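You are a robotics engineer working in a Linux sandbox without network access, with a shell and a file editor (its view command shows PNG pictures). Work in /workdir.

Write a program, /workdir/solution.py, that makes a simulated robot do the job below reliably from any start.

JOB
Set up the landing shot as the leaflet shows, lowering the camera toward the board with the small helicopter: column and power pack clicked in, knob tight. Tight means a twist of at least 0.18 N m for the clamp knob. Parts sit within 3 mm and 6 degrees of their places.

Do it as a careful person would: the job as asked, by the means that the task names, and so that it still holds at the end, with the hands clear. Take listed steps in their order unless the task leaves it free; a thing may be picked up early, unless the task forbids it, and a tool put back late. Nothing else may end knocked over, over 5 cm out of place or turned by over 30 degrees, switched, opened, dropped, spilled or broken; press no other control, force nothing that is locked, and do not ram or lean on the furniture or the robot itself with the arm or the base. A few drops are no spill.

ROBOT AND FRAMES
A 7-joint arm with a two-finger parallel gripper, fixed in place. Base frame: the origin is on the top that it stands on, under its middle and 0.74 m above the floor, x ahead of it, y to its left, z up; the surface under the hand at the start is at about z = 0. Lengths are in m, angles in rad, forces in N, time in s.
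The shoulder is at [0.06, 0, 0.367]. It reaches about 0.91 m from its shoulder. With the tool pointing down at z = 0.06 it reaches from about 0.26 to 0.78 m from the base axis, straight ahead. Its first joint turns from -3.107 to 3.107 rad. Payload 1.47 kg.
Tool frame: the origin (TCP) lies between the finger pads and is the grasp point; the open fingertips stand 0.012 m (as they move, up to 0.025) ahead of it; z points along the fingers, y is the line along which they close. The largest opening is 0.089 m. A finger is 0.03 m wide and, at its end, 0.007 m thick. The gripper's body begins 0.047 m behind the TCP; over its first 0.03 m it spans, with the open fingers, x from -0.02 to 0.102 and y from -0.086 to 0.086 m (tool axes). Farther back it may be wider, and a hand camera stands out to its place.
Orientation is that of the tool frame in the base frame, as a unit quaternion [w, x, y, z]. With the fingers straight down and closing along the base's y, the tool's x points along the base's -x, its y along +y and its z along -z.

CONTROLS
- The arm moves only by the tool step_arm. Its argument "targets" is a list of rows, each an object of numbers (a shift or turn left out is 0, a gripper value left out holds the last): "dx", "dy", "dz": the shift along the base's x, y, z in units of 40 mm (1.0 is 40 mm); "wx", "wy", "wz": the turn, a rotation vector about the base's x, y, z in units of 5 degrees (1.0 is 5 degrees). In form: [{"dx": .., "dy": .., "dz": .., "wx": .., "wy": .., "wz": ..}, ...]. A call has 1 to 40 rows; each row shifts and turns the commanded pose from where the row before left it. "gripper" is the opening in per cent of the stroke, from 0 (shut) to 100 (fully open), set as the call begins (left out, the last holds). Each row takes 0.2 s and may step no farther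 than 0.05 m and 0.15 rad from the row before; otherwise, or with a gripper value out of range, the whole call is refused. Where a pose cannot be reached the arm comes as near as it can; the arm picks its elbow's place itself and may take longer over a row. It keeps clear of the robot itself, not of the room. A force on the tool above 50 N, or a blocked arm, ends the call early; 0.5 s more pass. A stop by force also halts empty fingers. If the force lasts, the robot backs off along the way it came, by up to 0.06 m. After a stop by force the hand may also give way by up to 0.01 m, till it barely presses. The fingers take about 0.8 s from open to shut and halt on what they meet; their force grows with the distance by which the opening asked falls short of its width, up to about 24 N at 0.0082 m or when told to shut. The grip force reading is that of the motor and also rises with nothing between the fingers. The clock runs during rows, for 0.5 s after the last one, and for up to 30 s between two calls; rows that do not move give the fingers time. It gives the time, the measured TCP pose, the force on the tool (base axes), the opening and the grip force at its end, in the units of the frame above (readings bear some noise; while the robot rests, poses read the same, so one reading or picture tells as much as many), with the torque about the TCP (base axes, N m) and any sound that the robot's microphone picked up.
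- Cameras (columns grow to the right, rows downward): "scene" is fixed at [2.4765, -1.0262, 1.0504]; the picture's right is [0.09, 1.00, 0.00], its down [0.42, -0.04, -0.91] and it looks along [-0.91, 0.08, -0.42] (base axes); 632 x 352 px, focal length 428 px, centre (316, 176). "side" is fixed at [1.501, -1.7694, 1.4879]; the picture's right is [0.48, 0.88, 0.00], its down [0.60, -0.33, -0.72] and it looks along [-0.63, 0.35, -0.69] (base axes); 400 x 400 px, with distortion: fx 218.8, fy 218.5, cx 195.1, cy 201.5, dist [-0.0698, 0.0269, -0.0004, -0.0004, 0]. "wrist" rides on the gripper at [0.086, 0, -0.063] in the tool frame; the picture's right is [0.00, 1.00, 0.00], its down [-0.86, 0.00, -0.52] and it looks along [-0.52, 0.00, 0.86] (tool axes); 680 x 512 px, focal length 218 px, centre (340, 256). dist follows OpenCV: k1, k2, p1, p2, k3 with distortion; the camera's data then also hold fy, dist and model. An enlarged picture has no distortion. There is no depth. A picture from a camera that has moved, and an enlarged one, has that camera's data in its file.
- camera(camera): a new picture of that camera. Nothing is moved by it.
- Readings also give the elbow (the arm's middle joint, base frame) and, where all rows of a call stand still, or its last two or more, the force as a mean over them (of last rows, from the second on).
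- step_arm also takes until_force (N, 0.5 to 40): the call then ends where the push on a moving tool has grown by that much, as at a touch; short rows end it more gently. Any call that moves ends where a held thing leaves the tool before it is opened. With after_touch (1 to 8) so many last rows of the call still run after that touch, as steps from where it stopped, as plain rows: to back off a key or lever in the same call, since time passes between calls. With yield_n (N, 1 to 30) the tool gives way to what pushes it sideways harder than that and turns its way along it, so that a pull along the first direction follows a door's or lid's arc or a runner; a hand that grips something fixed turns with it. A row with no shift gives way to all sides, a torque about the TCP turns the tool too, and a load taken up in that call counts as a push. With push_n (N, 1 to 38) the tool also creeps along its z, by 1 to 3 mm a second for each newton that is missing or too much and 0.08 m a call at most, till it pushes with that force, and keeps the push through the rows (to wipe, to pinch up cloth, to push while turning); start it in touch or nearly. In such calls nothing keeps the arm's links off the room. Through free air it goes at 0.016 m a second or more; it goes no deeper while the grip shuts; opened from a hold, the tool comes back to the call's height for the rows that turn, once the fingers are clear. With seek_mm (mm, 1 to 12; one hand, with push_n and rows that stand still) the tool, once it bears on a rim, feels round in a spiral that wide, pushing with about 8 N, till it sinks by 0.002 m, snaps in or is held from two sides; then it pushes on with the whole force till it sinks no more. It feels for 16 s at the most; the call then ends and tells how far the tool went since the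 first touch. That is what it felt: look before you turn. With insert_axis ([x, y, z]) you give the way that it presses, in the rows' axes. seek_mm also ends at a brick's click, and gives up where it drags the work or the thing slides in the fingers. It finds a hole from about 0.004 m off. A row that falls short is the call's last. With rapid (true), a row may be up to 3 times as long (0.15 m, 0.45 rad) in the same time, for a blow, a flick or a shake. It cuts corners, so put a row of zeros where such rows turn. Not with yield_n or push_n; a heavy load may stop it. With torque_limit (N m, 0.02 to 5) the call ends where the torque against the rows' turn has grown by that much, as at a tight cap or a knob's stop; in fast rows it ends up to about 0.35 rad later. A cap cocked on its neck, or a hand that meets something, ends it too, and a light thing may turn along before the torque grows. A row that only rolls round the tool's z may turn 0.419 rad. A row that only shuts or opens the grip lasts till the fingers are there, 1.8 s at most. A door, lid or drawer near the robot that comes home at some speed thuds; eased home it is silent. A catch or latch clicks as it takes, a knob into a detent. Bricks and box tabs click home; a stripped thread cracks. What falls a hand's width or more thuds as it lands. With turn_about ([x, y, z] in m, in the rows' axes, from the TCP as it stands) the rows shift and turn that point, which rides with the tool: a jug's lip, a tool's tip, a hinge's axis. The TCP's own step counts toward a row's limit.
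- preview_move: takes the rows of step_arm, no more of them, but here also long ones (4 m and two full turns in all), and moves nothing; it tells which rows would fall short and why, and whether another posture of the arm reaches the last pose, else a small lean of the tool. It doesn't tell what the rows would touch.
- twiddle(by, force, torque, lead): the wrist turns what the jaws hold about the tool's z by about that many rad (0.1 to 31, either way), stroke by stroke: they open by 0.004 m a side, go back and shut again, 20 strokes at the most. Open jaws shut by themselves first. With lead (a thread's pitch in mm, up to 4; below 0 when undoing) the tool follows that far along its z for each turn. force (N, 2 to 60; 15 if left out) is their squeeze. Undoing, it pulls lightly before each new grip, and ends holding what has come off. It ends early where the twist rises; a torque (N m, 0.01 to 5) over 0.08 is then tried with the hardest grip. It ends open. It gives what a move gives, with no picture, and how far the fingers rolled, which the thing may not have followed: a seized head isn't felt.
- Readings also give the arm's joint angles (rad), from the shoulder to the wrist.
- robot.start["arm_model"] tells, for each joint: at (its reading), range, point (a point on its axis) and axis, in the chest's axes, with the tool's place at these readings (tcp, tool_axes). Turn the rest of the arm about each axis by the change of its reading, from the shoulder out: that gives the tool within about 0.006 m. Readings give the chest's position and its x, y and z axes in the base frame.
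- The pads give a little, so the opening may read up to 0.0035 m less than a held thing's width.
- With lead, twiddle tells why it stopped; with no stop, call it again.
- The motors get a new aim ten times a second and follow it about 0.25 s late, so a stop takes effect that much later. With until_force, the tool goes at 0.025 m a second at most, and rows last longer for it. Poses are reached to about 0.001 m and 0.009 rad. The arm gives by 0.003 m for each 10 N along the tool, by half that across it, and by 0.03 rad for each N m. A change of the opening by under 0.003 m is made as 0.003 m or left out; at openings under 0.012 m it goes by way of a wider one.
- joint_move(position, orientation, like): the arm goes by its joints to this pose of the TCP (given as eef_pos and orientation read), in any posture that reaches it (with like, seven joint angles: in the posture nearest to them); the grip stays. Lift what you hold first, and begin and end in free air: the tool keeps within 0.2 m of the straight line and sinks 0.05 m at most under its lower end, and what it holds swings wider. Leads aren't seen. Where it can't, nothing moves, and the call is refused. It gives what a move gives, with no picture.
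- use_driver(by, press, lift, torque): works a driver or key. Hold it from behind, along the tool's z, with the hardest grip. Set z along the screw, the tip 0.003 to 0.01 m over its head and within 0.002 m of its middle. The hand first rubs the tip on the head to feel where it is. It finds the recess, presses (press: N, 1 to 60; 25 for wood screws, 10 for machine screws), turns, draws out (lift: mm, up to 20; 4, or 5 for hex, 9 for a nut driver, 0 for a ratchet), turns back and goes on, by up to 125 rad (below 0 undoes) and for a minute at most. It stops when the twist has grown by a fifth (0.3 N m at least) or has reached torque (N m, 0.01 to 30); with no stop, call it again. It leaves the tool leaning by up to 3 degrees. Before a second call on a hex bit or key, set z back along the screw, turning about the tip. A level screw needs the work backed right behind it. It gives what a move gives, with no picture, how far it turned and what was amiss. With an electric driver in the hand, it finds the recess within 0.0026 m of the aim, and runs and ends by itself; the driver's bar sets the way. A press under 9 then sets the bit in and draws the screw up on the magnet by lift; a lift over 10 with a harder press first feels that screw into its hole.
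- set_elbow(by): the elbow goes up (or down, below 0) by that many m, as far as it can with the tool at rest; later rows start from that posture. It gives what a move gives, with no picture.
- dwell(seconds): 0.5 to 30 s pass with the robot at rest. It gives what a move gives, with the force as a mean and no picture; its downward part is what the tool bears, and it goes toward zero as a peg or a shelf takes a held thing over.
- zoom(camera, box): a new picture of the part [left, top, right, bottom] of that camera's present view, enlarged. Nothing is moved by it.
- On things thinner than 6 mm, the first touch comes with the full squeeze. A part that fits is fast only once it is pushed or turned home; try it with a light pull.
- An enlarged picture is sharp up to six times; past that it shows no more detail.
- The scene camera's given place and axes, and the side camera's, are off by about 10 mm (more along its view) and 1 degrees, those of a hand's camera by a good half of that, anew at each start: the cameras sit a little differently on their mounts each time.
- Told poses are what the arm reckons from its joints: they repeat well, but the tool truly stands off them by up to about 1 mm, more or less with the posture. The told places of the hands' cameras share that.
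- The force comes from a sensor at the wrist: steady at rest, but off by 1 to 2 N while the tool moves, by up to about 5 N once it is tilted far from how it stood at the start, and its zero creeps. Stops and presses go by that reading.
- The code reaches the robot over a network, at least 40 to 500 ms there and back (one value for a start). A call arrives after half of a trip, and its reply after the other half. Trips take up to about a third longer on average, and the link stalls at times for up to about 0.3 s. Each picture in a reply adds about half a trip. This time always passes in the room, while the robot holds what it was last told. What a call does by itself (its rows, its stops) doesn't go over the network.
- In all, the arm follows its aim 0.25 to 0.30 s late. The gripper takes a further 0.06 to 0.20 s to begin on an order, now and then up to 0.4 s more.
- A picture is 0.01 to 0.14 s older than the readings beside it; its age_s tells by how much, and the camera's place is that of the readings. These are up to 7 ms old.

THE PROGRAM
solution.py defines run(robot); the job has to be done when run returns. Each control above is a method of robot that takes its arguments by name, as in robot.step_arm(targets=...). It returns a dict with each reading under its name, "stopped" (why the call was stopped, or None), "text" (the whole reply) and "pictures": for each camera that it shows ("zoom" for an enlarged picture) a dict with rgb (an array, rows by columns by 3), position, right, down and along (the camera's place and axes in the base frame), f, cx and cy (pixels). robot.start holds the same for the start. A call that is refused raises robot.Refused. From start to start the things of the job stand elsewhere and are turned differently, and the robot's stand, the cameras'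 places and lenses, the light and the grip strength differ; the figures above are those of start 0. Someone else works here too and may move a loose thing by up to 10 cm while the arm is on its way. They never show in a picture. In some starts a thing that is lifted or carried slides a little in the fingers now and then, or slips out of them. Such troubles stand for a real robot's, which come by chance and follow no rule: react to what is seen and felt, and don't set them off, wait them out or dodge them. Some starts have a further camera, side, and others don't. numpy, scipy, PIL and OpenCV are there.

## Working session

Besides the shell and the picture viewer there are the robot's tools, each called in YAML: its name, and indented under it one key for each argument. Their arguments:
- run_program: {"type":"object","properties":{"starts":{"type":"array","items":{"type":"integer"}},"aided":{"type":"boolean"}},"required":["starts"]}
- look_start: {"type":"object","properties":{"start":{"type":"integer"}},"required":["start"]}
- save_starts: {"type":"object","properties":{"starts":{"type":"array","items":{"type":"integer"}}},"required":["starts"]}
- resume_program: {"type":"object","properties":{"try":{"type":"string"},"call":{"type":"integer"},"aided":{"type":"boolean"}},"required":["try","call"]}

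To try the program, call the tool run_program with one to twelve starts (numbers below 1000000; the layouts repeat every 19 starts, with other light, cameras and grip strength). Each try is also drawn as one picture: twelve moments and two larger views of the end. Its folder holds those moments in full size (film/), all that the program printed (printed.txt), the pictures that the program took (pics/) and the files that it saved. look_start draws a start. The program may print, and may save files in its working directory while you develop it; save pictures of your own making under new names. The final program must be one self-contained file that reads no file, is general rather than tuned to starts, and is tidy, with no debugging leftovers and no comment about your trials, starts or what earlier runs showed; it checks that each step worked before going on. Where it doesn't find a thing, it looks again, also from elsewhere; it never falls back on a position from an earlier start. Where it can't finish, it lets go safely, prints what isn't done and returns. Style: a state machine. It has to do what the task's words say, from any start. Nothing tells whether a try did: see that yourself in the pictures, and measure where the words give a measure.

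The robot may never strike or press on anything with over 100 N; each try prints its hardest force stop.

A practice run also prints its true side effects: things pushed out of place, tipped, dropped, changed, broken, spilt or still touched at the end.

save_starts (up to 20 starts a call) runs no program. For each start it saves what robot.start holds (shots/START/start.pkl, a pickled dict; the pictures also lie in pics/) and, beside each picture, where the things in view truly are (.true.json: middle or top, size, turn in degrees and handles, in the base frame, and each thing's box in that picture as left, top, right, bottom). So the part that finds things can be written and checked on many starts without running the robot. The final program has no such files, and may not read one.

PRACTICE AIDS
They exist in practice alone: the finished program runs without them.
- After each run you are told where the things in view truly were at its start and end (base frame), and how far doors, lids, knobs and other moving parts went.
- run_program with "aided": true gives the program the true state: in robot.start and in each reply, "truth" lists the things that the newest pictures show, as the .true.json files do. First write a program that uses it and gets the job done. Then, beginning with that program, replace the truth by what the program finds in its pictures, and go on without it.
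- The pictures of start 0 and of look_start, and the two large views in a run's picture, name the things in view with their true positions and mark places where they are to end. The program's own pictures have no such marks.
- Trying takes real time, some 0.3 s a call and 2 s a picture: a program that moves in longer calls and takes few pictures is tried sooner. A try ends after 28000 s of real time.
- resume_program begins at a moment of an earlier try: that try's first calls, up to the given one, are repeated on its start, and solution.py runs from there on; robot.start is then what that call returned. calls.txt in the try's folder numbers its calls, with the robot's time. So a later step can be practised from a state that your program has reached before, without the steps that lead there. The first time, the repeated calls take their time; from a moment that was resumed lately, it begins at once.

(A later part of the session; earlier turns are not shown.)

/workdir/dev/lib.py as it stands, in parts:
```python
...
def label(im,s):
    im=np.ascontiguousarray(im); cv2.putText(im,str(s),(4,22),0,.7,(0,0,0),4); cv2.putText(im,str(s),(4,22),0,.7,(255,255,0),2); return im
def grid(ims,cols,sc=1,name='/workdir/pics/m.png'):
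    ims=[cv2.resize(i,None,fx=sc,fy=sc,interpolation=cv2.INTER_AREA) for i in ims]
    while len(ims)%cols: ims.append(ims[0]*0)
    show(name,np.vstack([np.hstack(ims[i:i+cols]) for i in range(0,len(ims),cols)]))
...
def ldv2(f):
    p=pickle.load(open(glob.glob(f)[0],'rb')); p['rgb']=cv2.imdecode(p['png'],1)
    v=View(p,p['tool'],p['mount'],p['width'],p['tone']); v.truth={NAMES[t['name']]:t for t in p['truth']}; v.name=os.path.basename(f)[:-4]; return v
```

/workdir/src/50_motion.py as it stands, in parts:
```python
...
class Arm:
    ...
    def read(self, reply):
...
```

```bash
cd /workdir; sed -n 25,120p src/20_parts.py; ls runs | tail -30; grep -n "TROUBLE\|^== " runs/042_start149/trace.txt | head -120
```

```text
    """A grid of points over these three spans."""
    return list(itertools.product(*(np.linspace(a, b, 1 + int((b - a) / 2.5)) for a, b in (xs, ys, zs))))


class Part:
    """A part's model and what the leaflet asks of it.

    Its frame is at the middle of its foot. It sits at the offset seat from the part that bears it (or
    from the board), goes in by depth, looks the same in folds turns about its z, has its weight (N)
    at balance and stands on the points of its hull (by default its shape's). Lengths are given in mm.
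    """

    def __init__(self, name, shape, boxes, grips, colour, seat, depth, folds, weight, balance, bearer=None, hull=None):
        self.name, self.shape, self.boxes, self.grips, self.colour = name, shape, boxes, grips, colour
        self.seat, self.depth, self.bearer = shift(*np.array(seat) / 1000), depth / 1000, bearer
        self.folds, self.weight, self.balance = folds, weight, np.array(balance) / 1000
        self.hull = shape.v if hull is None else hull / 1000
        self.twins = np.array([flat(0, 0, 2 * np.pi * k / folds) for k in range(folds)])
        cells = np.unique(np.round(shape.points / 0.008), axis=0, return_index=True)[1]
        self.spheres = np.column_stack([shape.points[cells], np.full(len(cells), 0.002)])
        self.stances, self.rests = self.find_stances(0.0015), self.find_stances(-0.0035)

    def find_stances(self, least):
        """The poses on a table with its balance point this far within its foot: upright, then the steadiest."""
        v, found = self.hull - self.balance, []
        for normal in np.unique(np.round(ConvexHull(v).equations[:, :3], 4), axis=0):
            R = Rot.align_vectors([-UP], [normal])[0].as_matrix()
            points = v @ R.T
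            foot = ConvexHull(points[points[:, 2] < points[:, 2].min() + 0.0004, :2], qhull_options='QJ')
            found.append((-foot.equations[:, 2].max(), R))
        kept = [np.eye(3)]
        for margin, R in sorted(found, key=lambda entry: -entry[0]):
            if margin > least and all((self.twins[:, :3, :3] @ R[2] @ other[2]).max() < 0.96 for other in kept):
                kept.append(R)
        return [self.set_on_table(R) for R in kept]

    def set_on_table(self, R):
        """The pose with this attitude in which it touches the table, with its balance point over the origin."""
        return frame(R, (*-R[:2] @ self.balance, -(self.hull @ R[2]).min()))

    def rights_itself(self, R, stance):
        """Whether the part, let go in this attitude, rolls into this stance."""
        v, up = self.hull - self.balance, R[2]
        for _ in range(80):
            foot = v[(v @ up).argmin()]
            up = unit(up + 0.015 * unit(foot - (foot @ up) * up))
        return (self.twins[:, :3, :3] @ up @ stance[2, :3]).max() > 0.98

    def turned_like(self, T, like):
        """Of the poses that look the same as T, the one nearest to like."""
        yaw, step = yaw_of(inv(T) @ like), 2 * np.pi / self.folds
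        return T @ flat(0, 0, yaw if self.folds == ROUND else step * round(yaw / step))

    def is_near(self, T, other):
        """Whether the part lies much the same in two poses."""
        return norm(apply(self.turned_like(T, other), self.shape.v) - apply(other, self.shape.v)).max() < 0.007


def boulder(name, corners, flats, colour, crater, balance):
    """A boulder also rests on flats, each given as the way up and the height of its middle when it does.
    It is gripped where its outermost points face each other, with the pads well past both, and rather not
    across its length, where it tends to turn."""
    hull, grips = np.array(corners), []
    for *up, height in flats:
        hull += np.outer(np.maximum(0, ((0, 0, 15) - hull) @ unit(np.array(up)) - height), unit(np.array(up)))
    hull[:, 2] = np.maximum(hull[:, 2], 0)
    points = 1000 * Shape(lump(hull, core=(0, 0, 14))).points
    for rise, count in ((0, 18), (0.4, 9), (-0.4, 9), (0.8, 6), (-0.8, 6), (1.2, 3), (-1.2, 3), (np.pi / 2, 1)):
        for axis in (turn(0, 0, k * np.pi / count) @ turn(0, rise, 0)[:, 0] for k in range(count)):
            along = points @ axis
            near, far = points[along < along.min() + 1.5], points[along > along.max() - 1.5]
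            pairs = np.array(list(itertools.product(near, far)))
            pairs = pairs[unit(pairs[:, 1] - pairs[:, 0]) @ axis > 0.96]
            if len(pairs):
                width = np.ptp(along) - 1.5
                grips.append(Grip(axis, width, pairs, share=0, margin=4.5, firm=6.5, cost=0.12 * max(0, width - 38)))
    boxes = [box(*np.ptp(points[:, :2], axis=0), 0, points[:, 2].max())]
    shape = Shape(lump(corners, core=(0, 0, 14)), crease=3)
    return Part(name, shape, boxes, grips, colour, (*crater, GROUND), 7, 1, 0.8, balance, hull=hull)


def helicopter_shape():
    solids = [block(27.4, 27.4, 15, 40), post(4.8, 40, 65, n=12), block(29.5, 29.5, 65, 69.5)]
    for a, b in itertools.product((-1, 1), repeat=2):
        solids += [post(3.4, 0, 4, 24.1 * a, 24.1 * b, 12), rod((24.1 * a, 24.1 * b, 4), (17 * a, 17 * b, 35), 1.5)]
    blade = [(x, side * y, z) for x, y in ((5, 3.5), (20.6, 6.6), (62.7, 2.4)) for side in (-1, 1) for z in (-0.6, 0.6)]
    solids += [turned(lump(blade), 0, 0, yaw + half, to=(0, 0, z))
               for yaw, z in ((0.175, 48.8), (-0.175, 57.7)) for half in (0, np.pi)]
    return Shape(*solids, spacing=3., crease=1.)


def camera_shape():
    profile = [(44 - 6 * (1 - np.sin(a)), 3 * (1 - np.cos(a))) for a in np.arange(4) * np.pi / 6]
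    rings = [(side, 33 + z) for side, z in profile] + [(side, 67 - z) for side, z in profile[::-1]]
    rim = [(38, 28, 67), (38, 28, 75), (33.6, 23.6, 75), (30.6, 20.6, 73.5), (30.6, 20.6, 67)]
    return Shape(post(13.8, 0, 33), loft([rounded_square(side, max(side / 2 - 19, 0.2), z) for side, z in rings]),
037_start154
037_start157
038_start129
039_start129
040_start140
040_start141
040_start142
040_start143
040_start144
040_start146
041_start140
041_start141
041_start142
041_start143
041_start144
041_start145
041_start146
041_start147
042_start148
042_start149
042_start150
042_start151
042_start152
042_start153
042_start155
042_start156
042_start158
042_start159
042_start160
042_start161
1:== find_board_ t 0 call 0 cpu 11
2:== calibrate_ t 0 call 1 cpu 11
9:== find_leaflet_ t 31.3 call 12 cpu 15
11:== survey_ t 34.4 call 14 cpu 15
35:== choose_ t 48.4 call 30 cpu 26
36:== approach_black-boulder t 48.4 call 30 cpu 32
40:== pick_black-boulder t 62.5 call 34 cpu 32
47:== carry_black-boulder t 72.3 call 41 cpu 33
50:== align_black-boulder t 74.0 call 43 cpu 33
57:== seat_black-boulder t 77.4 call 47 cpu 33
60:== release_black-boulder t 80.0 call 48 cpu 33
63:== check_black-boulder t 83.2 call 50 cpu 33
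70:== choose_black-boulder t 90.7 call 55 cpu 33
71:== approach_white-boulder t 90.7 call 55 cpu 37
75:== pick_white-boulder t 97.7 call 59 cpu 38
82:== carry_white-boulder t 107.3 call 66 cpu 38
86:== align_white-boulder t 112.4 call 69 cpu 39
93:== seat_white-boulder t 115.8 call 73 cpu 39
96:== release_white-boulder t 118.2 call 74 cpu 39
99:== check_white-boulder t 121.5 call 76 cpu 39
106:== choose_white-boulder t 129.3 call 81 cpu 40
107:== approach_white-boulder t 129.3 call 81 cpu 42
112:== pick_white-boulder t 138.0 call 86 cpu 42
119:== carry_white-boulder t 147.6 call 93 cpu 43
122:== align_white-boulder t 149.2 call 95 cpu 43
129:== seat_white-boulder t 152.6 call 99 cpu 44
132:== release_white-boulder t 155.0 call 100 cpu 44
135:== check_white-boulder t 158.3 call 102 cpu 44
142:== choose_white-boulder t 165.7 call 107 cpu 44
143:== approach_white-boulder t 165.7 call 107 cpu 46
148:== pick_white-boulder t 172.4 call 112 cpu 47
155:== carry_white-boulder t 181.7 call 119 cpu 47
158:== align_white-boulder t 183.5 call 121 cpu 48
165:== seat_white-boulder t 186.8 call 125 cpu 48
168:== release_white-boulder t 189.5 call 126 cpu 48
171:== check_white-boulder t 192.7 call 128 cpu 48
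178:== choose_white-boulder t 199.9 call 133 cpu 48
179:== approach_helicopter t 199.9 call 133 cpu 49
185:== choose_helicopter t 209.0 call 139 cpu 50
186:== survey_helicopter t 209.0 call 139 cpu 50
192:== choose_helicopter t 214.6 call 145 cpu 51
193:== approach_helicopter t 214.6 call 145 cpu 52
197:== pick_helicopter t 221.2 call 149 cpu 52
204:== carry_helicopter t 231.2 call 156 cpu 53
209:== align_helicopter t 236.9 call 160 cpu 54
216:== seat_helicopter t 240.7 call 164 cpu 55
219:== release_helicopter t 243.4 call 165 cpu 55
222:== check_helicopter t 246.7 call 167 cpu 55
228:== choose_helicopter t 253.7 call 171 cpu 55
229:== approach_column t 253.7 call 171 cpu 61
235:== pick_column t 266.9 call 177 cpu 61
242:== carry_column t 277.1 call 184 cpu 62
248:  TROUBLE DROP column at [-165.  106.  146.]
249:== recover_column t 282.3 call 189 cpu 62
252:== carry_column t 284.6 call 191 cpu 62
256:== align_column t 288.5 call 194 cpu 63
263:  TROUBLE the arm was stopped: stopped in row 3: the force on the tool passed its limit at 59 N (the readings are from after the stop); the commanded pose is now the measured one
264:== recover_column t 292.5 call 198 cpu 64
267:== carry_column t 294.7 call 200 cpu 64
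270:== align_column t 296.2 call 202 cpu 65
277:  TROUBLE the arm was stopped: stopped in row 4: the force on the tool passed its limit at 57 N (the readings are from after the stop); the commanded pose is now the measured one
278:== recover_column t 299.4 call 206 cpu 65
281:== carry_column t 301.7 call 208 cpu 65
286:== set_down_column t 307.5 call 212 cpu 66
289:  TROUBLE the arm was stopped: stopped in row 4: the force on the tool passed its limit at 56 N (the readings are from after the stop); the commanded pose is now the measured one
290:== recover_column t 309.7 call 214 cpu 66
293:== carry_column t 311.9 call 216 cpu 66
296:== set_down_column t 314.0 call 218 cpu 67
299:  TROUBLE the arm was stopped: stopped in row 3: the force on the tool passed its limit at 60 N (the readings are from after the stop); the commanded pose is now the measured one
300:== recover_column t 315.6 call 220 cpu 67
303:== carry_column t 317.8 call 222 cpu 67
306:== set_down_column t 319.9 call 224 cpu 68
309:  TROUBLE the arm was stopped: stopped in row 3: the force on the tool passed its limit at 50 N (the readings are from after the stop); the commanded pose is now the measured one
310:== recover_column t 321.7 call 226 cpu 69
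313:== carry_column t 324.2 call 228 cpu 69
316:== set_down_column t 325.5 call 230 cpu 69
321:  TROUBLE something is under the column
322:== recover_column t 328.1 call 233 cpu 69
325:== carry_column t 330.8 call 235 cpu 69
328:== set_down_column t 332.8 call 237 cpu 70
333:  TROUBLE something is under the column
334:== recover_column t 335.4 call 240 cpu 70
337:== carry_column t 337.9 call 242 cpu 70
340:== set_down_column t 339.5 call 244 cpu 70
345:  TROUBLE something is under the column
346:== recover_column t 342.1 call 247 cpu 70
349:== carry_column t 344.5 call 249 cpu 70
352:== set_down_column t 346.0 call 251 cpu 71
355:  TROUBLE the arm was stopped: stopped in row 4: the arm was blocked; the commanded pose is now the measured one
356:== recover_column t 348.5 call 253 cpu 71
359:== carry_column t 350.9 call 255 cpu 71
362:== set_down_column t 352.3 call 257 cpu 71
365:  TROUBLE the arm was stopped: stopped in row 4: the force on the tool passed its limit at 59 N (the readings are from after the stop); the commanded pose is now the measured one
366:== recover_column t 354.0 call 259 cpu 72
369:== carry_column t 356.3 call 261 cpu 72
372:== set_down_column t 357.6 call 263 cpu 72
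375:  TROUBLE the arm was stopped: stopped in row 3: the arm was blocked; the commanded pose is now the measured one
376:== recover_column t 359.6 call 265 cpu 72
379:== carry_column t 361.8 call 267 cpu 72
382:== set_down_column t 363.2 call 269 cpu 72
385:  TROUBLE the arm was stopped: stopped in row 3: the force on the tool passed its limit at 63 N (the readings are from after the stop); the commanded pose is now the measured one
386:== recover_column t 364.8 call 271 cpu 73
389:== carry_column t 367.1 call 273 cpu 73
392:== set_down_column t 368.5 call 275 cpu 73
395:  TROUBLE the arm was stopped: stopped in row 3: the force on the tool passed its limit at 50 N (the readings are from after the stop); the commanded pose is now the measured one
396:== recover_column t 369.7 call 277 cpu 73
399:== carry_column t 371.9 call 279 cpu 73
402:== set_down_column t 373.4 call 281 cpu 73
405:  TROUBLE the arm was stopped: stopped in row 2: the force on the tool passed its limit at 50 N (the readings are from after the stop); the commanded pose is now the measured one
406:== recover_column t 374.9 call 283 cpu 74
409:== carry_column t 377.2 call 285 cpu 74
412:== set_down_column t 378.5 call 287 cpu 74
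415:  TROUBLE the arm was stopped: stopped in row 4: the force on the tool passed its limit at 65 N (the readings are from after the stop); the commanded pose is now the measured one
416:== recover_column t 380.1 call 289 cpu 74
419:== carry_column t 382.3 call 291 cpu 74
422:== set_down_column t 384.2 call 293 cpu 75
425:  TROUBLE the arm was stopped: stopped in row 3: the force on the tool passed its limit at 54 N (the readings are from after the stop); the commanded pose is now the measured one
426:== recover_column t 385.8 call 295 cpu 75
429:== carry_column t 388.1 call 297 cpu 75
432:== set_down_column t 389.4 call 299 cpu 75
```

```bash
cd /workdir; sed -n 242,266p runs/042_start149/trace.txt | cut -c1-260; echo; grep -n -i "knob" runs/042_start153/trace.txt | grep "==\|TROUBLE" | head -50; grep -n twiddle runs/042_start153/trace.txt | head -8 | cut -c1-500; echo; grep -h "TROUBLE" runs/03[4-7]*/trace.txt runs/04[01]*/trace.txt | sed 's/at \[.*//; s/stopped in row.*//' | sort | uniq -c | sort -rn | head -40
```

```text
== carry_column t 277.1 call 184 cpu 62
  held v071_carry_column sup 0.82 0.84 2 change [-0.6  1.2 -0.3] [ 0.5  0.2 -0. ] err [-0.1 -0.5  0.3] -180.0
   #186 swing [630.5 217.6 168.3] [0.65, 0.87, -0.06, 1.32, -0.68, 1.32, -0.89] off 0.02
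   #187 step_arm 1 [0 0 0] {'gripper': 58.559} -> [630.6 217.8 169.4] F [ 0.7  0.5 -1.1] T [-110.   60.  -80.] w 51.5 heard: thud
   #188 step_arm 3 [0 0 0]  -> [630.6 217.9 169.4] F [ 0.6  0.4 -0.5] T [-120.   50.  -70.] w 51.5 
   #189 step_arm 1 [0 0 0] {'gripper': 0.0} -> [631.2 217.9 170. ] F [1.  0.6 1. ] T [-110.   40.  -80.] w 14.0 
  TROUBLE DROP column at [-165.  106.  146.]
== recover_column t 282.3 call 189 cpu 62
   #190 step_arm 3 [0 0 0]  -> [631.2 217.9 170. ] F [1.1 0.6 2.1] T [-130.   30.  -80.] w 14.0 
   #191 step_arm 2 [ 0.  0. 12.]  -> [630.3 217.6 180.3] F [ 0.6  0.5 -3.4] T [-140.   50.  -80.] w 14.0 
== carry_column t 284.6 call 191 cpu 62
  held v072_carry_column sup 0.13 0.48 53 change [ 14.8 -60.5   9.1] [-28.   -7.   -0.6] err [  5.  -33.   89.8] 179.3
   #193 swing [517.  135.2 218.6] [0.34, 0.35, 0.0, 1.88, -0.12, 1.19, -0.38] off 0.0
   #194 swing [519.1 136.5 187.7] [0.34, 0.4, 0.0, 1.9, -0.12, 1.11, -0.37] off 0.01
== align_column t 288.5 call 194 cpu 63
  held v073_align_column sup 0.4 0.75 21 change [-20.3 -19.1  13.1] [-8.4  9.   0. ] err [-42.3 -42.9  84.6] 
  seat v073_align_column sup 0.68 change [0.6 0.8 0.1] -0.1
   #196 step_arm 4 [  7.1   6.9 -24. ]  -> [532.3 147.8 184.7] F [-8.1  1.3 37.8] T [480. 320. 100.] w 14.0 
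  held v074_align_column sup 0.59 0.72 21 change [-2.  -1.4 -3.5] [ 3.9 -3.6 -0.1] err [-46.7 -47.5  67.2] -179.3
  seat v074_align_column sup 0.75 change [0.1 0.5 0.5] -0.0
   #198 step_arm 4 [ -0.3   2.4 -25.3]  -> [535.2 152.8 185.2] F [ 0.  -0.4  0. ] T [-120.  180.    0.] w 14.0 stopped in row 3: the force on the tool passed its limit at 59 N (the readings are from after the stop); the commanded pose is now the measured one
  TROUBLE the arm was stopped: stopped in row 3: the force on the tool passed its limit at 59 N (the readings are from after the stop); the commanded pose is now the measured one
== recover_column t 292.5 call 198 cpu 64
   #199 step_arm 3 [0 0 0]  -> [535.2 152.5 185.2] F [ 0.2 -0.6 -0.2] T [-100.   90.  -10.] w 14.0 
   #200 step_arm 2 [ 0.  0. 12.]  -> [535.5 153.3 196.3] F [ 0.5  0.  -3.3] T [-30. 110. -10.] w 14.0 

268:== approach_knob t 332.0 call 203 cpu 87
272:== pick_knob t 343.2 call 207 cpu 87
279:== carry_knob t 352.1 call 214 cpu 87
285:  TROUBLE DROP knob at [395.  16. 110.]
286:== recover_knob t 357.8 call 219 cpu 88
288:== survey_knob t 359.0 call 220 cpu 88
296:== choose_knob t 375.3 call 230 cpu 90
297:== approach_knob t 375.3 call 230 cpu 91
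302:== pick_knob t 385.9 call 235 cpu 91
309:== carry_knob t 394.9 call 242 cpu 91
316:== align_knob t 403.3 call 247 cpu 92
323:== seat_knob t 405.8 call 251 cpu 92
327:== tighten_knob t 415.9 call 253 cpu 92
331:  TROUBLE the knob does not get tight
332:== recover_knob t 476.0 call 256 cpu 92
334:== survey_knob t 477.2 call 257 cpu 92
335:== choose_knob t 477.2 call 257 cpu 92
340:== approach_knob t 487.4 call 263 cpu 100
344:== pick_knob t 499.2 call 267 cpu 100
351:== carry_knob t 506.9 call 274 cpu 101
354:== align_knob t 508.0 call 276 cpu 101
361:== seat_knob t 510.4 call 280 cpu 101
365:== tighten_knob t 520.2 call 282 cpu 101
369:  TROUBLE the knob does not get tight
370:== recover_knob t 580.5 call 285 cpu 101
372:== survey_knob t 581.8 call 286 cpu 101
373:== choose_knob t 581.8 call 286 cpu 101
378:== approach_knob t 592.2 call 292 cpu 109
382:== pick_knob t 607.4 call 296 cpu 109
389:== carry_knob t 615.0 call 303 cpu 109
392:== align_knob t 616.2 call 305 cpu 109
399:== seat_knob t 618.7 call 309 cpu 109
403:== tighten_knob t 631.8 call 311 cpu 109
407:  TROUBLE the knob does not get tight
408:== recover_knob t 696.9 call 314 cpu 109
410:== survey_knob t 698.1 call 315 cpu 109
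411:== choose_knob t 698.1 call 315 cpu 109
416:== approach_knob t 705.8 call 321 cpu 116
420:== pick_knob t 715.8 call 325 cpu 117
427:== carry_knob t 724.1 call 332 cpu 117
430:== align_knob t 725.2 call 334 cpu 117
437:== seat_knob t 727.7 call 338 cpu 117
441:== tighten_knob t 741.6 call 340 cpu 117
449:  TROUBLE the knob does not get tight
450:== recover_knob t 1033.7 call 347 cpu 117
452:== survey_knob t 1034.9 call 348 cpu 117
453:== choose_knob t 1034.9 call 348 cpu 117
458:== approach_knob t 1043.2 call 354 cpu 124
462:== pick_knob t 1052.3 call 358 cpu 124
469:== carry_knob t 1060.2 call 365 cpu 124
328:   #254 twiddle 0 [0 0 0] {'by': 20, 'force': 15, 'torque': 0.26, 'lead': 1.25} -> [375.9 428.2 220.5] F [0.8 0.4 1.5] T [  0.  80. -10.] w 0.0 fingers rolled: 14.835 | strokes: 5 | stopped: the grip shut on nothing
366:   #283 twiddle 0 [0 0 0] {'by': 20, 'force': 15, 'torque': 0.26, 'lead': 1.25} -> [370.8 423.4 219.7] F [0.6 0.  0.7] T [  0. 100.  10.] w 0.0 fingers rolled: 13.439 | strokes: 5 | stopped: the grip shut on nothing
404:   #312 twiddle 0 [0 0 0] {'by': 20, 'force': 15, 'torque': 0.26, 'lead': 1.25} -> [374.  431.3 219.8] F [0.7 0.6 2.1] T [-10. 150. -10.] w 0.0 fingers rolled: 12.741 | strokes: 5 | stopped: the grip shut on nothing
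442:   #341 twiddle 0 [0 0 0] {'by': 20, 'force': 15, 'torque': 0.26, 'lead': 1.25} -> [368.3 428.7 212.9] F [0.7 0.3 0.3] T [-10.  80.   0.] w 48.1 fingers rolled: 17.279 | strokes: 7
443:   #342 twiddle 0 [0 0 0] {'by': 20, 'force': 15, 'torque': 0.26, 'lead': 1.25} -> [367.7 429.1 215. ] F [ 0.8 -0.4  0.3] T [ 70. 110.  10.] w 47.7 fingers rolled: 15.708 | strokes: 6
444:   #343 twiddle 0 [0 0 0] {'by': 20, 'force': 15, 'torque': 0.26, 'lead': 1.25} -> [367.7 429.7 216.1] F [ 1.  -0.1  0.5] T [  0. 170.  10.] w 47.7 fingers rolled: 15.533 | strokes: 6
445:   #344 twiddle 0 [0 0 0] {'by': 20, 'force': 15, 'torque': 0.26, 'lead': 1.25} -> [368.1 430.2 217.1] F [ 0.8 -0.1  0.5] T [ 30. 140.  30.] w 47.7 fingers rolled: 15.708 | strokes: 6
446:   #345 twiddle 0 [0 0 0] {'by': 20, 'force': 15, 'torque': 0.26, 'lead': 1.25} -> [368.4 430.3 219.4] F [-1.7 -0.3  3.2] T [ 60. 110.  30.] w 0.0 fingers rolled: 3.176 | strokes: 3 | stopped: the grip shut on nothing

     12   TROUBLE no way to grasp the column
     10   TROUBLE the arm was stopped: 
      9   TROUBLE something is under the white boulder
      4   TROUBLE the white boulder does not go down
      4   TROUBLE the arm was stopped: the held thing left the tool; the commanded pose is now the measured one
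      4   TROUBLE BUG Traceback (most recent call last):
      3   TROUBLE the top of the column is out of reach
      2   TROUBLE the bracket does not show in the hand
      1   TROUBLE the fingers missed the lamp
      1   TROUBLE the fingers missed the knob
      1   TROUBLE the fingers missed the helicopter
      1   TROUBLE the fingers missed the camera
      1   TROUBLE the column does not go down
      1   TROUBLE no way to grasp the helicopter
      1   TROUBLE it found no way there; nothing moved
```

```bash
cd /workdir; sed -n 266,332p runs/042_start153/trace.txt | cut -c1-230; cat dev/lib.py; ls runs/042_start153 | grep -i "knob.*jpg" | head -30
```

```text
  placed bracket 0.78 off [0.7 0.1 0.7] [-0.3 -3.3 -0. ] err [-0.1  0.5  1.5] 0.1 tilt 3
== choose_bracket t 332.0 call 203 cpu 80
== approach_knob t 332.0 call 203 cpu 87
   #204 swing [401.3 150.5 183.1] [0.25, -0.12, 0.34, 2.72, 1.99, 0.07, -1.18] off 0.02
   #205 swing [235.9  30.6 107.2] [-0.35, 0.09, 0.58, 2.75, 2.99, -0.32, -2.47] off 0.01
  locate v074_approach_knob knob 1.05 err [1.1 0.6 0.1] 12.7
== pick_knob t 343.2 call 207 cpu 87
   #208 step_arm 2 [  0.1   0.8 -20.7]  -> [236.2  32.   87.3] F [ 0.5 -0.1  0. ] T [  0.  60. -10.] w 52.1 
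  locate v075_pick_knob knob 1.01 err [0.3 0.7 0.1] 13.6
   #211 step_arm 1 [-0.8 -0.  -0. ]  -> [235.3  31.9  87.3] F [0.6 0.  0.3] T [10. 90.  0.] w 52.1 
   #212 step_arm 12 [ -0.   -0.  -55.1] {'until_force': 5} -> [235.6  31.7  31.6] F [-0.1  0.1  0.3] T [-10.   0. -10.] w 52.5 
   #213 step_arm 1 [0 0 0] {'gripper': 0.0} -> [235.3  31.5  31.6] F [ 0.2 -0.1  0.4] T [-20.  20. -10.] w 31.3 
   #214 step_arm 8 [ 0.   0.  86.6]  -> [234.8  31.6 118.5] F [ 0.3 -0.1 -0.1] T [ 10.  50. -10.] w 31.3 
== carry_knob t 352.1 call 214 cpu 87
  held v076_carry_knob sup 0.84 0.84 2 change [-0.6  0.1 -0.1] [ 0.2  0.7 -0. ] err [-0.7  0.8 -0. ] 10.8
   #216 swing [306.3  35.  131.7] [-0.51, -0.04, 0.81, 2.72, 2.9, -0.22, -2.51] off 0.26
   #217 step_arm 1 [0 0 0] {'gripper': 69.032} -> [305.8  34.1 131.6] F [ 0.1 -0.1  0.1] T [ 10. -10. -10.] w 61.1 heard: thud
   #218 step_arm 3 [0 0 0]  -> [305.9  34.1 131.6] F [ 0.1 -0.1  0.2] T [30. 40.  0.] w 61.1 
   #219 step_arm 1 [0 0 0] {'gripper': 0.0} -> [305.8  34.1 131.5] F [ 0.1 -0.2  0.1] T [30. 40.  0.] w 0.0 
  TROUBLE DROP knob at [395.  16. 110.]
== recover_knob t 357.8 call 219 cpu 88
   #220 step_arm 3 [0 0 0]  -> [305.8  34.1 131.5] F [ 0.2 -0.2  0.1] T [40. 10.  0.] w 0.0 
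== survey_knob t 359.0 call 220 cpu 88
   #221 swing [533.   98.8 295.9] [-0.32, -0.16, 0.39, 2.51, 1.55, 0.58, -2.15] off 0.01
   #222 swing [389.4  -8.4 333.7] [-0.17, -0.28, 0.02, 2.29, 0.18, 1.38, -1.78] off 0.02
  locate v078_survey_knob knob 0.84 err [ 0.2 -0.2  0. ] tilt 0/180
   #225 swing [355.6  21.5 243.3] [0.07, -0.23, -0.0, 2.5, 0.02, 1.16, -0.47] off 0.01
   #227 swing [418.6  31.6 211.6] [0.06, 0.28, 0.01, 2.04, 0.03, 1.42, -2.04] off 0.01
   #229 swing [409.9  24.4 217.3] [0.1, 0.25, -0.04, 2.07, 0.04, 1.43, 2.12] off 0.05
  locate v081_survey_knob knob 0.72 err [ 0.6 -0.   0.4] tilt 0/180
== choose_knob t 375.3 call 230 cpu 90
== approach_knob t 375.3 call 230 cpu 91
   #231 step_arm 1 [0 0 0] {'gripper': 60.811} -> [410.   24.4 217.3] F [ 0.7  0.  -0.1] T [  0. 110. -20.] w 54.0 
   #232 swing [554.7 118.1 192.9] [-0.04, 0.21, 0.16, 2.34, 1.51, 0.53, -0.17] off 0.01
   #233 swing [276.6  25.3 107.7] [-0.3, 0.18, 0.51, 2.62, 2.89, -0.37, -2.35] off 0.15
  locate v083_approach_knob knob 1.01 err [-0.   0.5  0.4] tilt 0/180
== pick_knob t 385.9 call 235 cpu 91
   #236 step_arm 2 [ -0.7   0.5 -20. ]  -> [275.8  25.7  87.2] F [ 0.6 -0.1  0.2] T [ 20.  80. -10.] w 54.0 
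  locate v084_pick_knob knob 0.99 err [0.4 0.6 0.4] tilt 0/180
   #239 step_arm 1 [ 0.5  0.1 -0. ]  -> [276.1  25.7  87.4] F [ 0.3 -0.2 -0.1] T [ 30.  30. -10.] w 54.0 
   #240 step_arm 12 [  0.1  -0.  -55. ] {'until_force': 5} -> [276.8  25.3  32.1] F [0.3 0.  0. ] T [-10.  40.   0.] w 54.0 
   #241 step_arm 1 [0 0 0] {'gripper': 0.0} -> [276.8  25.3  32.2] F [ 0.3 -0.   0.3] T [-20.  70.   0.] w 31.5 
   #242 step_arm 8 [ 0.   0.  86.7]  -> [276.  26. 118.] F [0.2 0.1 0. ] T [-20.  20. -10.] w 31.5 
== carry_knob t 394.9 call 242 cpu 91
  held v085_carry_knob sup 0.72 0.8 2 change [-1.9  0.7 -1.3] [ 1.5  4.  -0. ] err [-1.7  0.7 -1.1] 
   REFUSED it found no way there; nothing moved {'position': [0.4790741409380257, 0.10914788387261032, 0.2198920669648246], 'orientation': [-0.17827694324136756, 0.9269181616185561, 0.15063329838473385, 0.29385313098200283], 'like
   #244 swing [418.4  18.9 152.6] [-0.29, 0.02, 0.52, 2.63, 2.29, -0.04, -2.0] off 0.05
   #245 swing [479.4 109.5 220.1] [-0.05, -0.11, 0.31, 2.63, 1.69, 0.32, -1.65] off 0.01
   #246 swing [327.1 173.3 263.6] [0.37, -0.38, -0.05, 2.64, 0.47, 1.02, -0.92] off 0.01
   #247 swing [369.2 431.4 254.6] [0.95, 0.31, -0.03, 1.85, 0.08, 1.04, -2.26] off 0.03
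== align_knob t 403.3 call 247 cpu 92
  held v086_align_knob sup 0.79 0.79 2 change [-0.2  0.  -0.1] [ 0.   0.2 -0. ] err [ 1.1  0.3 -0.7] 
  seat v086_align_knob sup 0.86 change [ 0.1 -0.5  0.1] -0.3
   #249 step_arm 3 [  0.2  -0.5 -21.8]  -> [369.3 430.1 233.1] F [ 0.8  0.  -0.4] T [ 10. 110.   0.] w 31.3 
  held v087_align_knob sup 0.8 0.8 2 change [-0.1  0.   0.1] [0. 0. 0.] err [ 1.3  0.1 -1.2] 
  seat v087_align_knob sup 0.89 change [ 0.3 -0.3  0.1] -0.1
   #251 step_arm 1 [ 0.3  0.3 -0. ]  -> [369.4 430.1 233.3] F [ 0.3  0.1 -0.1] T [-20.  30.   0.] w 31.3 
== seat_knob t 405.8 call 251 cpu 92
   #252 step_arm 11 [  0.   0. -20.] {'until_force': 5} -> [369.4 430.5 222.7] F [0.5 0.  0.8] T [-20.  70. -10.] w 31.3 stopped in row 9: touch
  left 4.5
   #253 step_arm 3 [0 0 0] {'push_n': 8, 'seek_mm': 3, 'insert_axis': [0, 0, -1]} -> [371.5 429.8 209.6] F [ 0.3 -0.6  6.3] T [-40.  60.   0.] w 31.3 the tool went since the first touch: [0.0019, -0.0007, -0.0131] | stopped in row
== tighten_knob t 415.9 call 253 cpu 92
   #254 twiddle 0 [0 0 0] {'by': 20, 'force': 15, 'torque': 0.26, 'lead': 1.25} -> [375.9 428.2 220.5] F [0.8 0.4 1.5] T [  0.  80. -10.] w 0.0 fingers rolled: 14.835 | strokes: 5 | stopped: the grip shut on nothing
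   #255 step_arm 1 [0 0 0] {'gripper': 26.464} -> [376.4 427.7 220.1] F [ 0.3 -0.   0.4] T [-30.  60.   0.] w 23.9 
   #256 step_arm 7 [ 3.4 -0.6 54.9]  -> [379.9 427.8 275. ] F [ 0.   0.1 -0.7] T [-30.  10. -10.] w 23.9 
  TROUBLE the knob does not get tight
== recover_knob t 476.0 call 256 cpu 92
import glob as _g
for _f in sorted(_g.glob('/workdir/src/*.py')): exec(compile(open(_f).read(),_f,'exec'))
import pickle, json, glob, time, sys, os
np.set_printoptions(precision=4,suppress=True,linewidth=200)
def show(name,rgb): cv2.imwrite(name,np.ascontiguousarray(rgb[...,::-1]))
def draw(view, bodies, others=(), im=None, col=(255,0,255)):
    im=view.rgb.copy() if im is None else im
    for shape,T in bodies:
        idx=view.visible_edges(shape,T,[b for b in list(bodies)+list(others) if b[0] is not shape])
        for u,v in view.project(apply(T,shape.points[idx])):
            cv2.circle(im,(int(u*16),int(v*16)),int(16*.8),col,-1,cv2.LINE_AA,4)
    return im
def label(im,s):
    im=np.ascontiguousarray(im); cv2.putText(im,str(s),(4,22),0,.7,(0,0,0),4); cv2.putText(im,str(s),(4,22),0,.7,(255,255,0),2); return im
def grid(ims,cols,sc=1,name='/workdir/pics/m.png'):
    ims=[cv2.resize(i,None,fx=sc,fy=sc,interpolation=cv2.INTER_AREA) for i in ims]
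    while len(ims)%cols: ims.append(ims[0]*0)
    show(name,np.vstack([np.hstack(ims[i:i+cols]) for i in range(0,len(ims),cols)]))
def start_of(s): return pickle.load(open(f'/workdir/shots/{s}/start.pkl','rb'))
def truth_of(s):
    T={}
    for f in glob.glob(f'/workdir/shots/{s}/pics/*.true.json'):
        for t in json.load(open(f))['things']: T[t['name']]=t
    return T
class FakeRobot:
    def __init__(s,st): s.start=st
def ldv(f,mount=None):
    p=pickle.load(open(f,'rb')); p['rgb']=cv2.imdecode(p['png'],1)
    v=View(p,p['tool'],p['mount'] if mount is None else mount,p['width']); v.p=p
    tr=p.get('truth') or []
    if isinstance(tr,dict): tr=tr['things']
    v.truth={t['name']:t for t in tr}
    return v
NAMES={'black boulder':BLACK_BOULDER,'white boulder':WHITE_BOULDER,'small helicopter':HELICOPTER,'column':COLUMN,'camera bracket':BRACKET,'clamp knob':KNOB,'ring lamp':LAMP,'descent camera':CAMERA,'power pack':PACK}
def true_pose(t):
    p=NAMES[t['name']]; R=turn(0,0,np.radians(t['yaw']))
    if t['tilt']>45: R=R@(turn(0,np.radians(t['tilt']),0) if p is COLUMN else turn(-np.radians(t['tilt']),0,0))
    mid=p.shape.middle*[1,1,1] if 'boulder' not in p.name else np.array([0,0,.015])
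    return frame(R,t['centre'])@shift(*-mid)
class _U(pickle.Unpickler):
    def persistent_load(s,n): return next(p for p in PARTS if p.name==n)
def ldstate(f): return _U(open(glob.glob(f)[0],'rb')).load()
def ldv2(f):
    p=pickle.load(open(glob.glob(f)[0],'rb')); p['rgb']=cv2.imdecode(p['png'],1)
    v=View(p,p['tool'],p['mount'],p['width'],p['tone']); v.truth={NAMES[t['name']]:t for t in p['truth']}; v.name=os.path.basename(f)[:-4]; return v
v074_approach_knob.jpg
v075_pick_knob.jpg
v076_carry_knob.jpg
v078_survey_knob.jpg
v081_survey_knob.jpg
v083_approach_knob.jpg
v084_pick_knob.jpg
v085_carry_knob.jpg
v086_align_knob.jpg
v087_align_knob.jpg
v090_choose_knob.jpg
v092_approach_knob.jpg
v093_pick_knob.jpg
v094_carry_knob.jpg
v095_align_knob.jpg
v096_align_knob.jpg
v099_choose_knob.jpg
v101_approach_knob.jpg
v102_pick_knob.jpg
v103_carry_knob.jpg
v104_align_knob.jpg
v105_align_knob.jpg
v108_choose_knob.jpg
v110_approach_knob.jpg
v111_pick_knob.jpg
v112_carry_knob.jpg
v113_align_knob.jpg
v114_align_knob.jpg
v117_choose_knob.jpg
v119_approach_knob.jpg
```

```bash
cd /workdir; cat > /tmp/a.py <<'E'
exec(open('dev/lib.py').read())
ims=[]
for f in ['153/v074','153/v075','153/v076','153/v079','153/v080','153/v081','153/v083','153/v084','153/v087']:
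    v=ldv2('runs/042_start'+f+'*.pkl'); ims.append(label(v.rgb,f))
grid(ims,3,.7)
E
python /tmp/a.py
```

```text
(no output)
```

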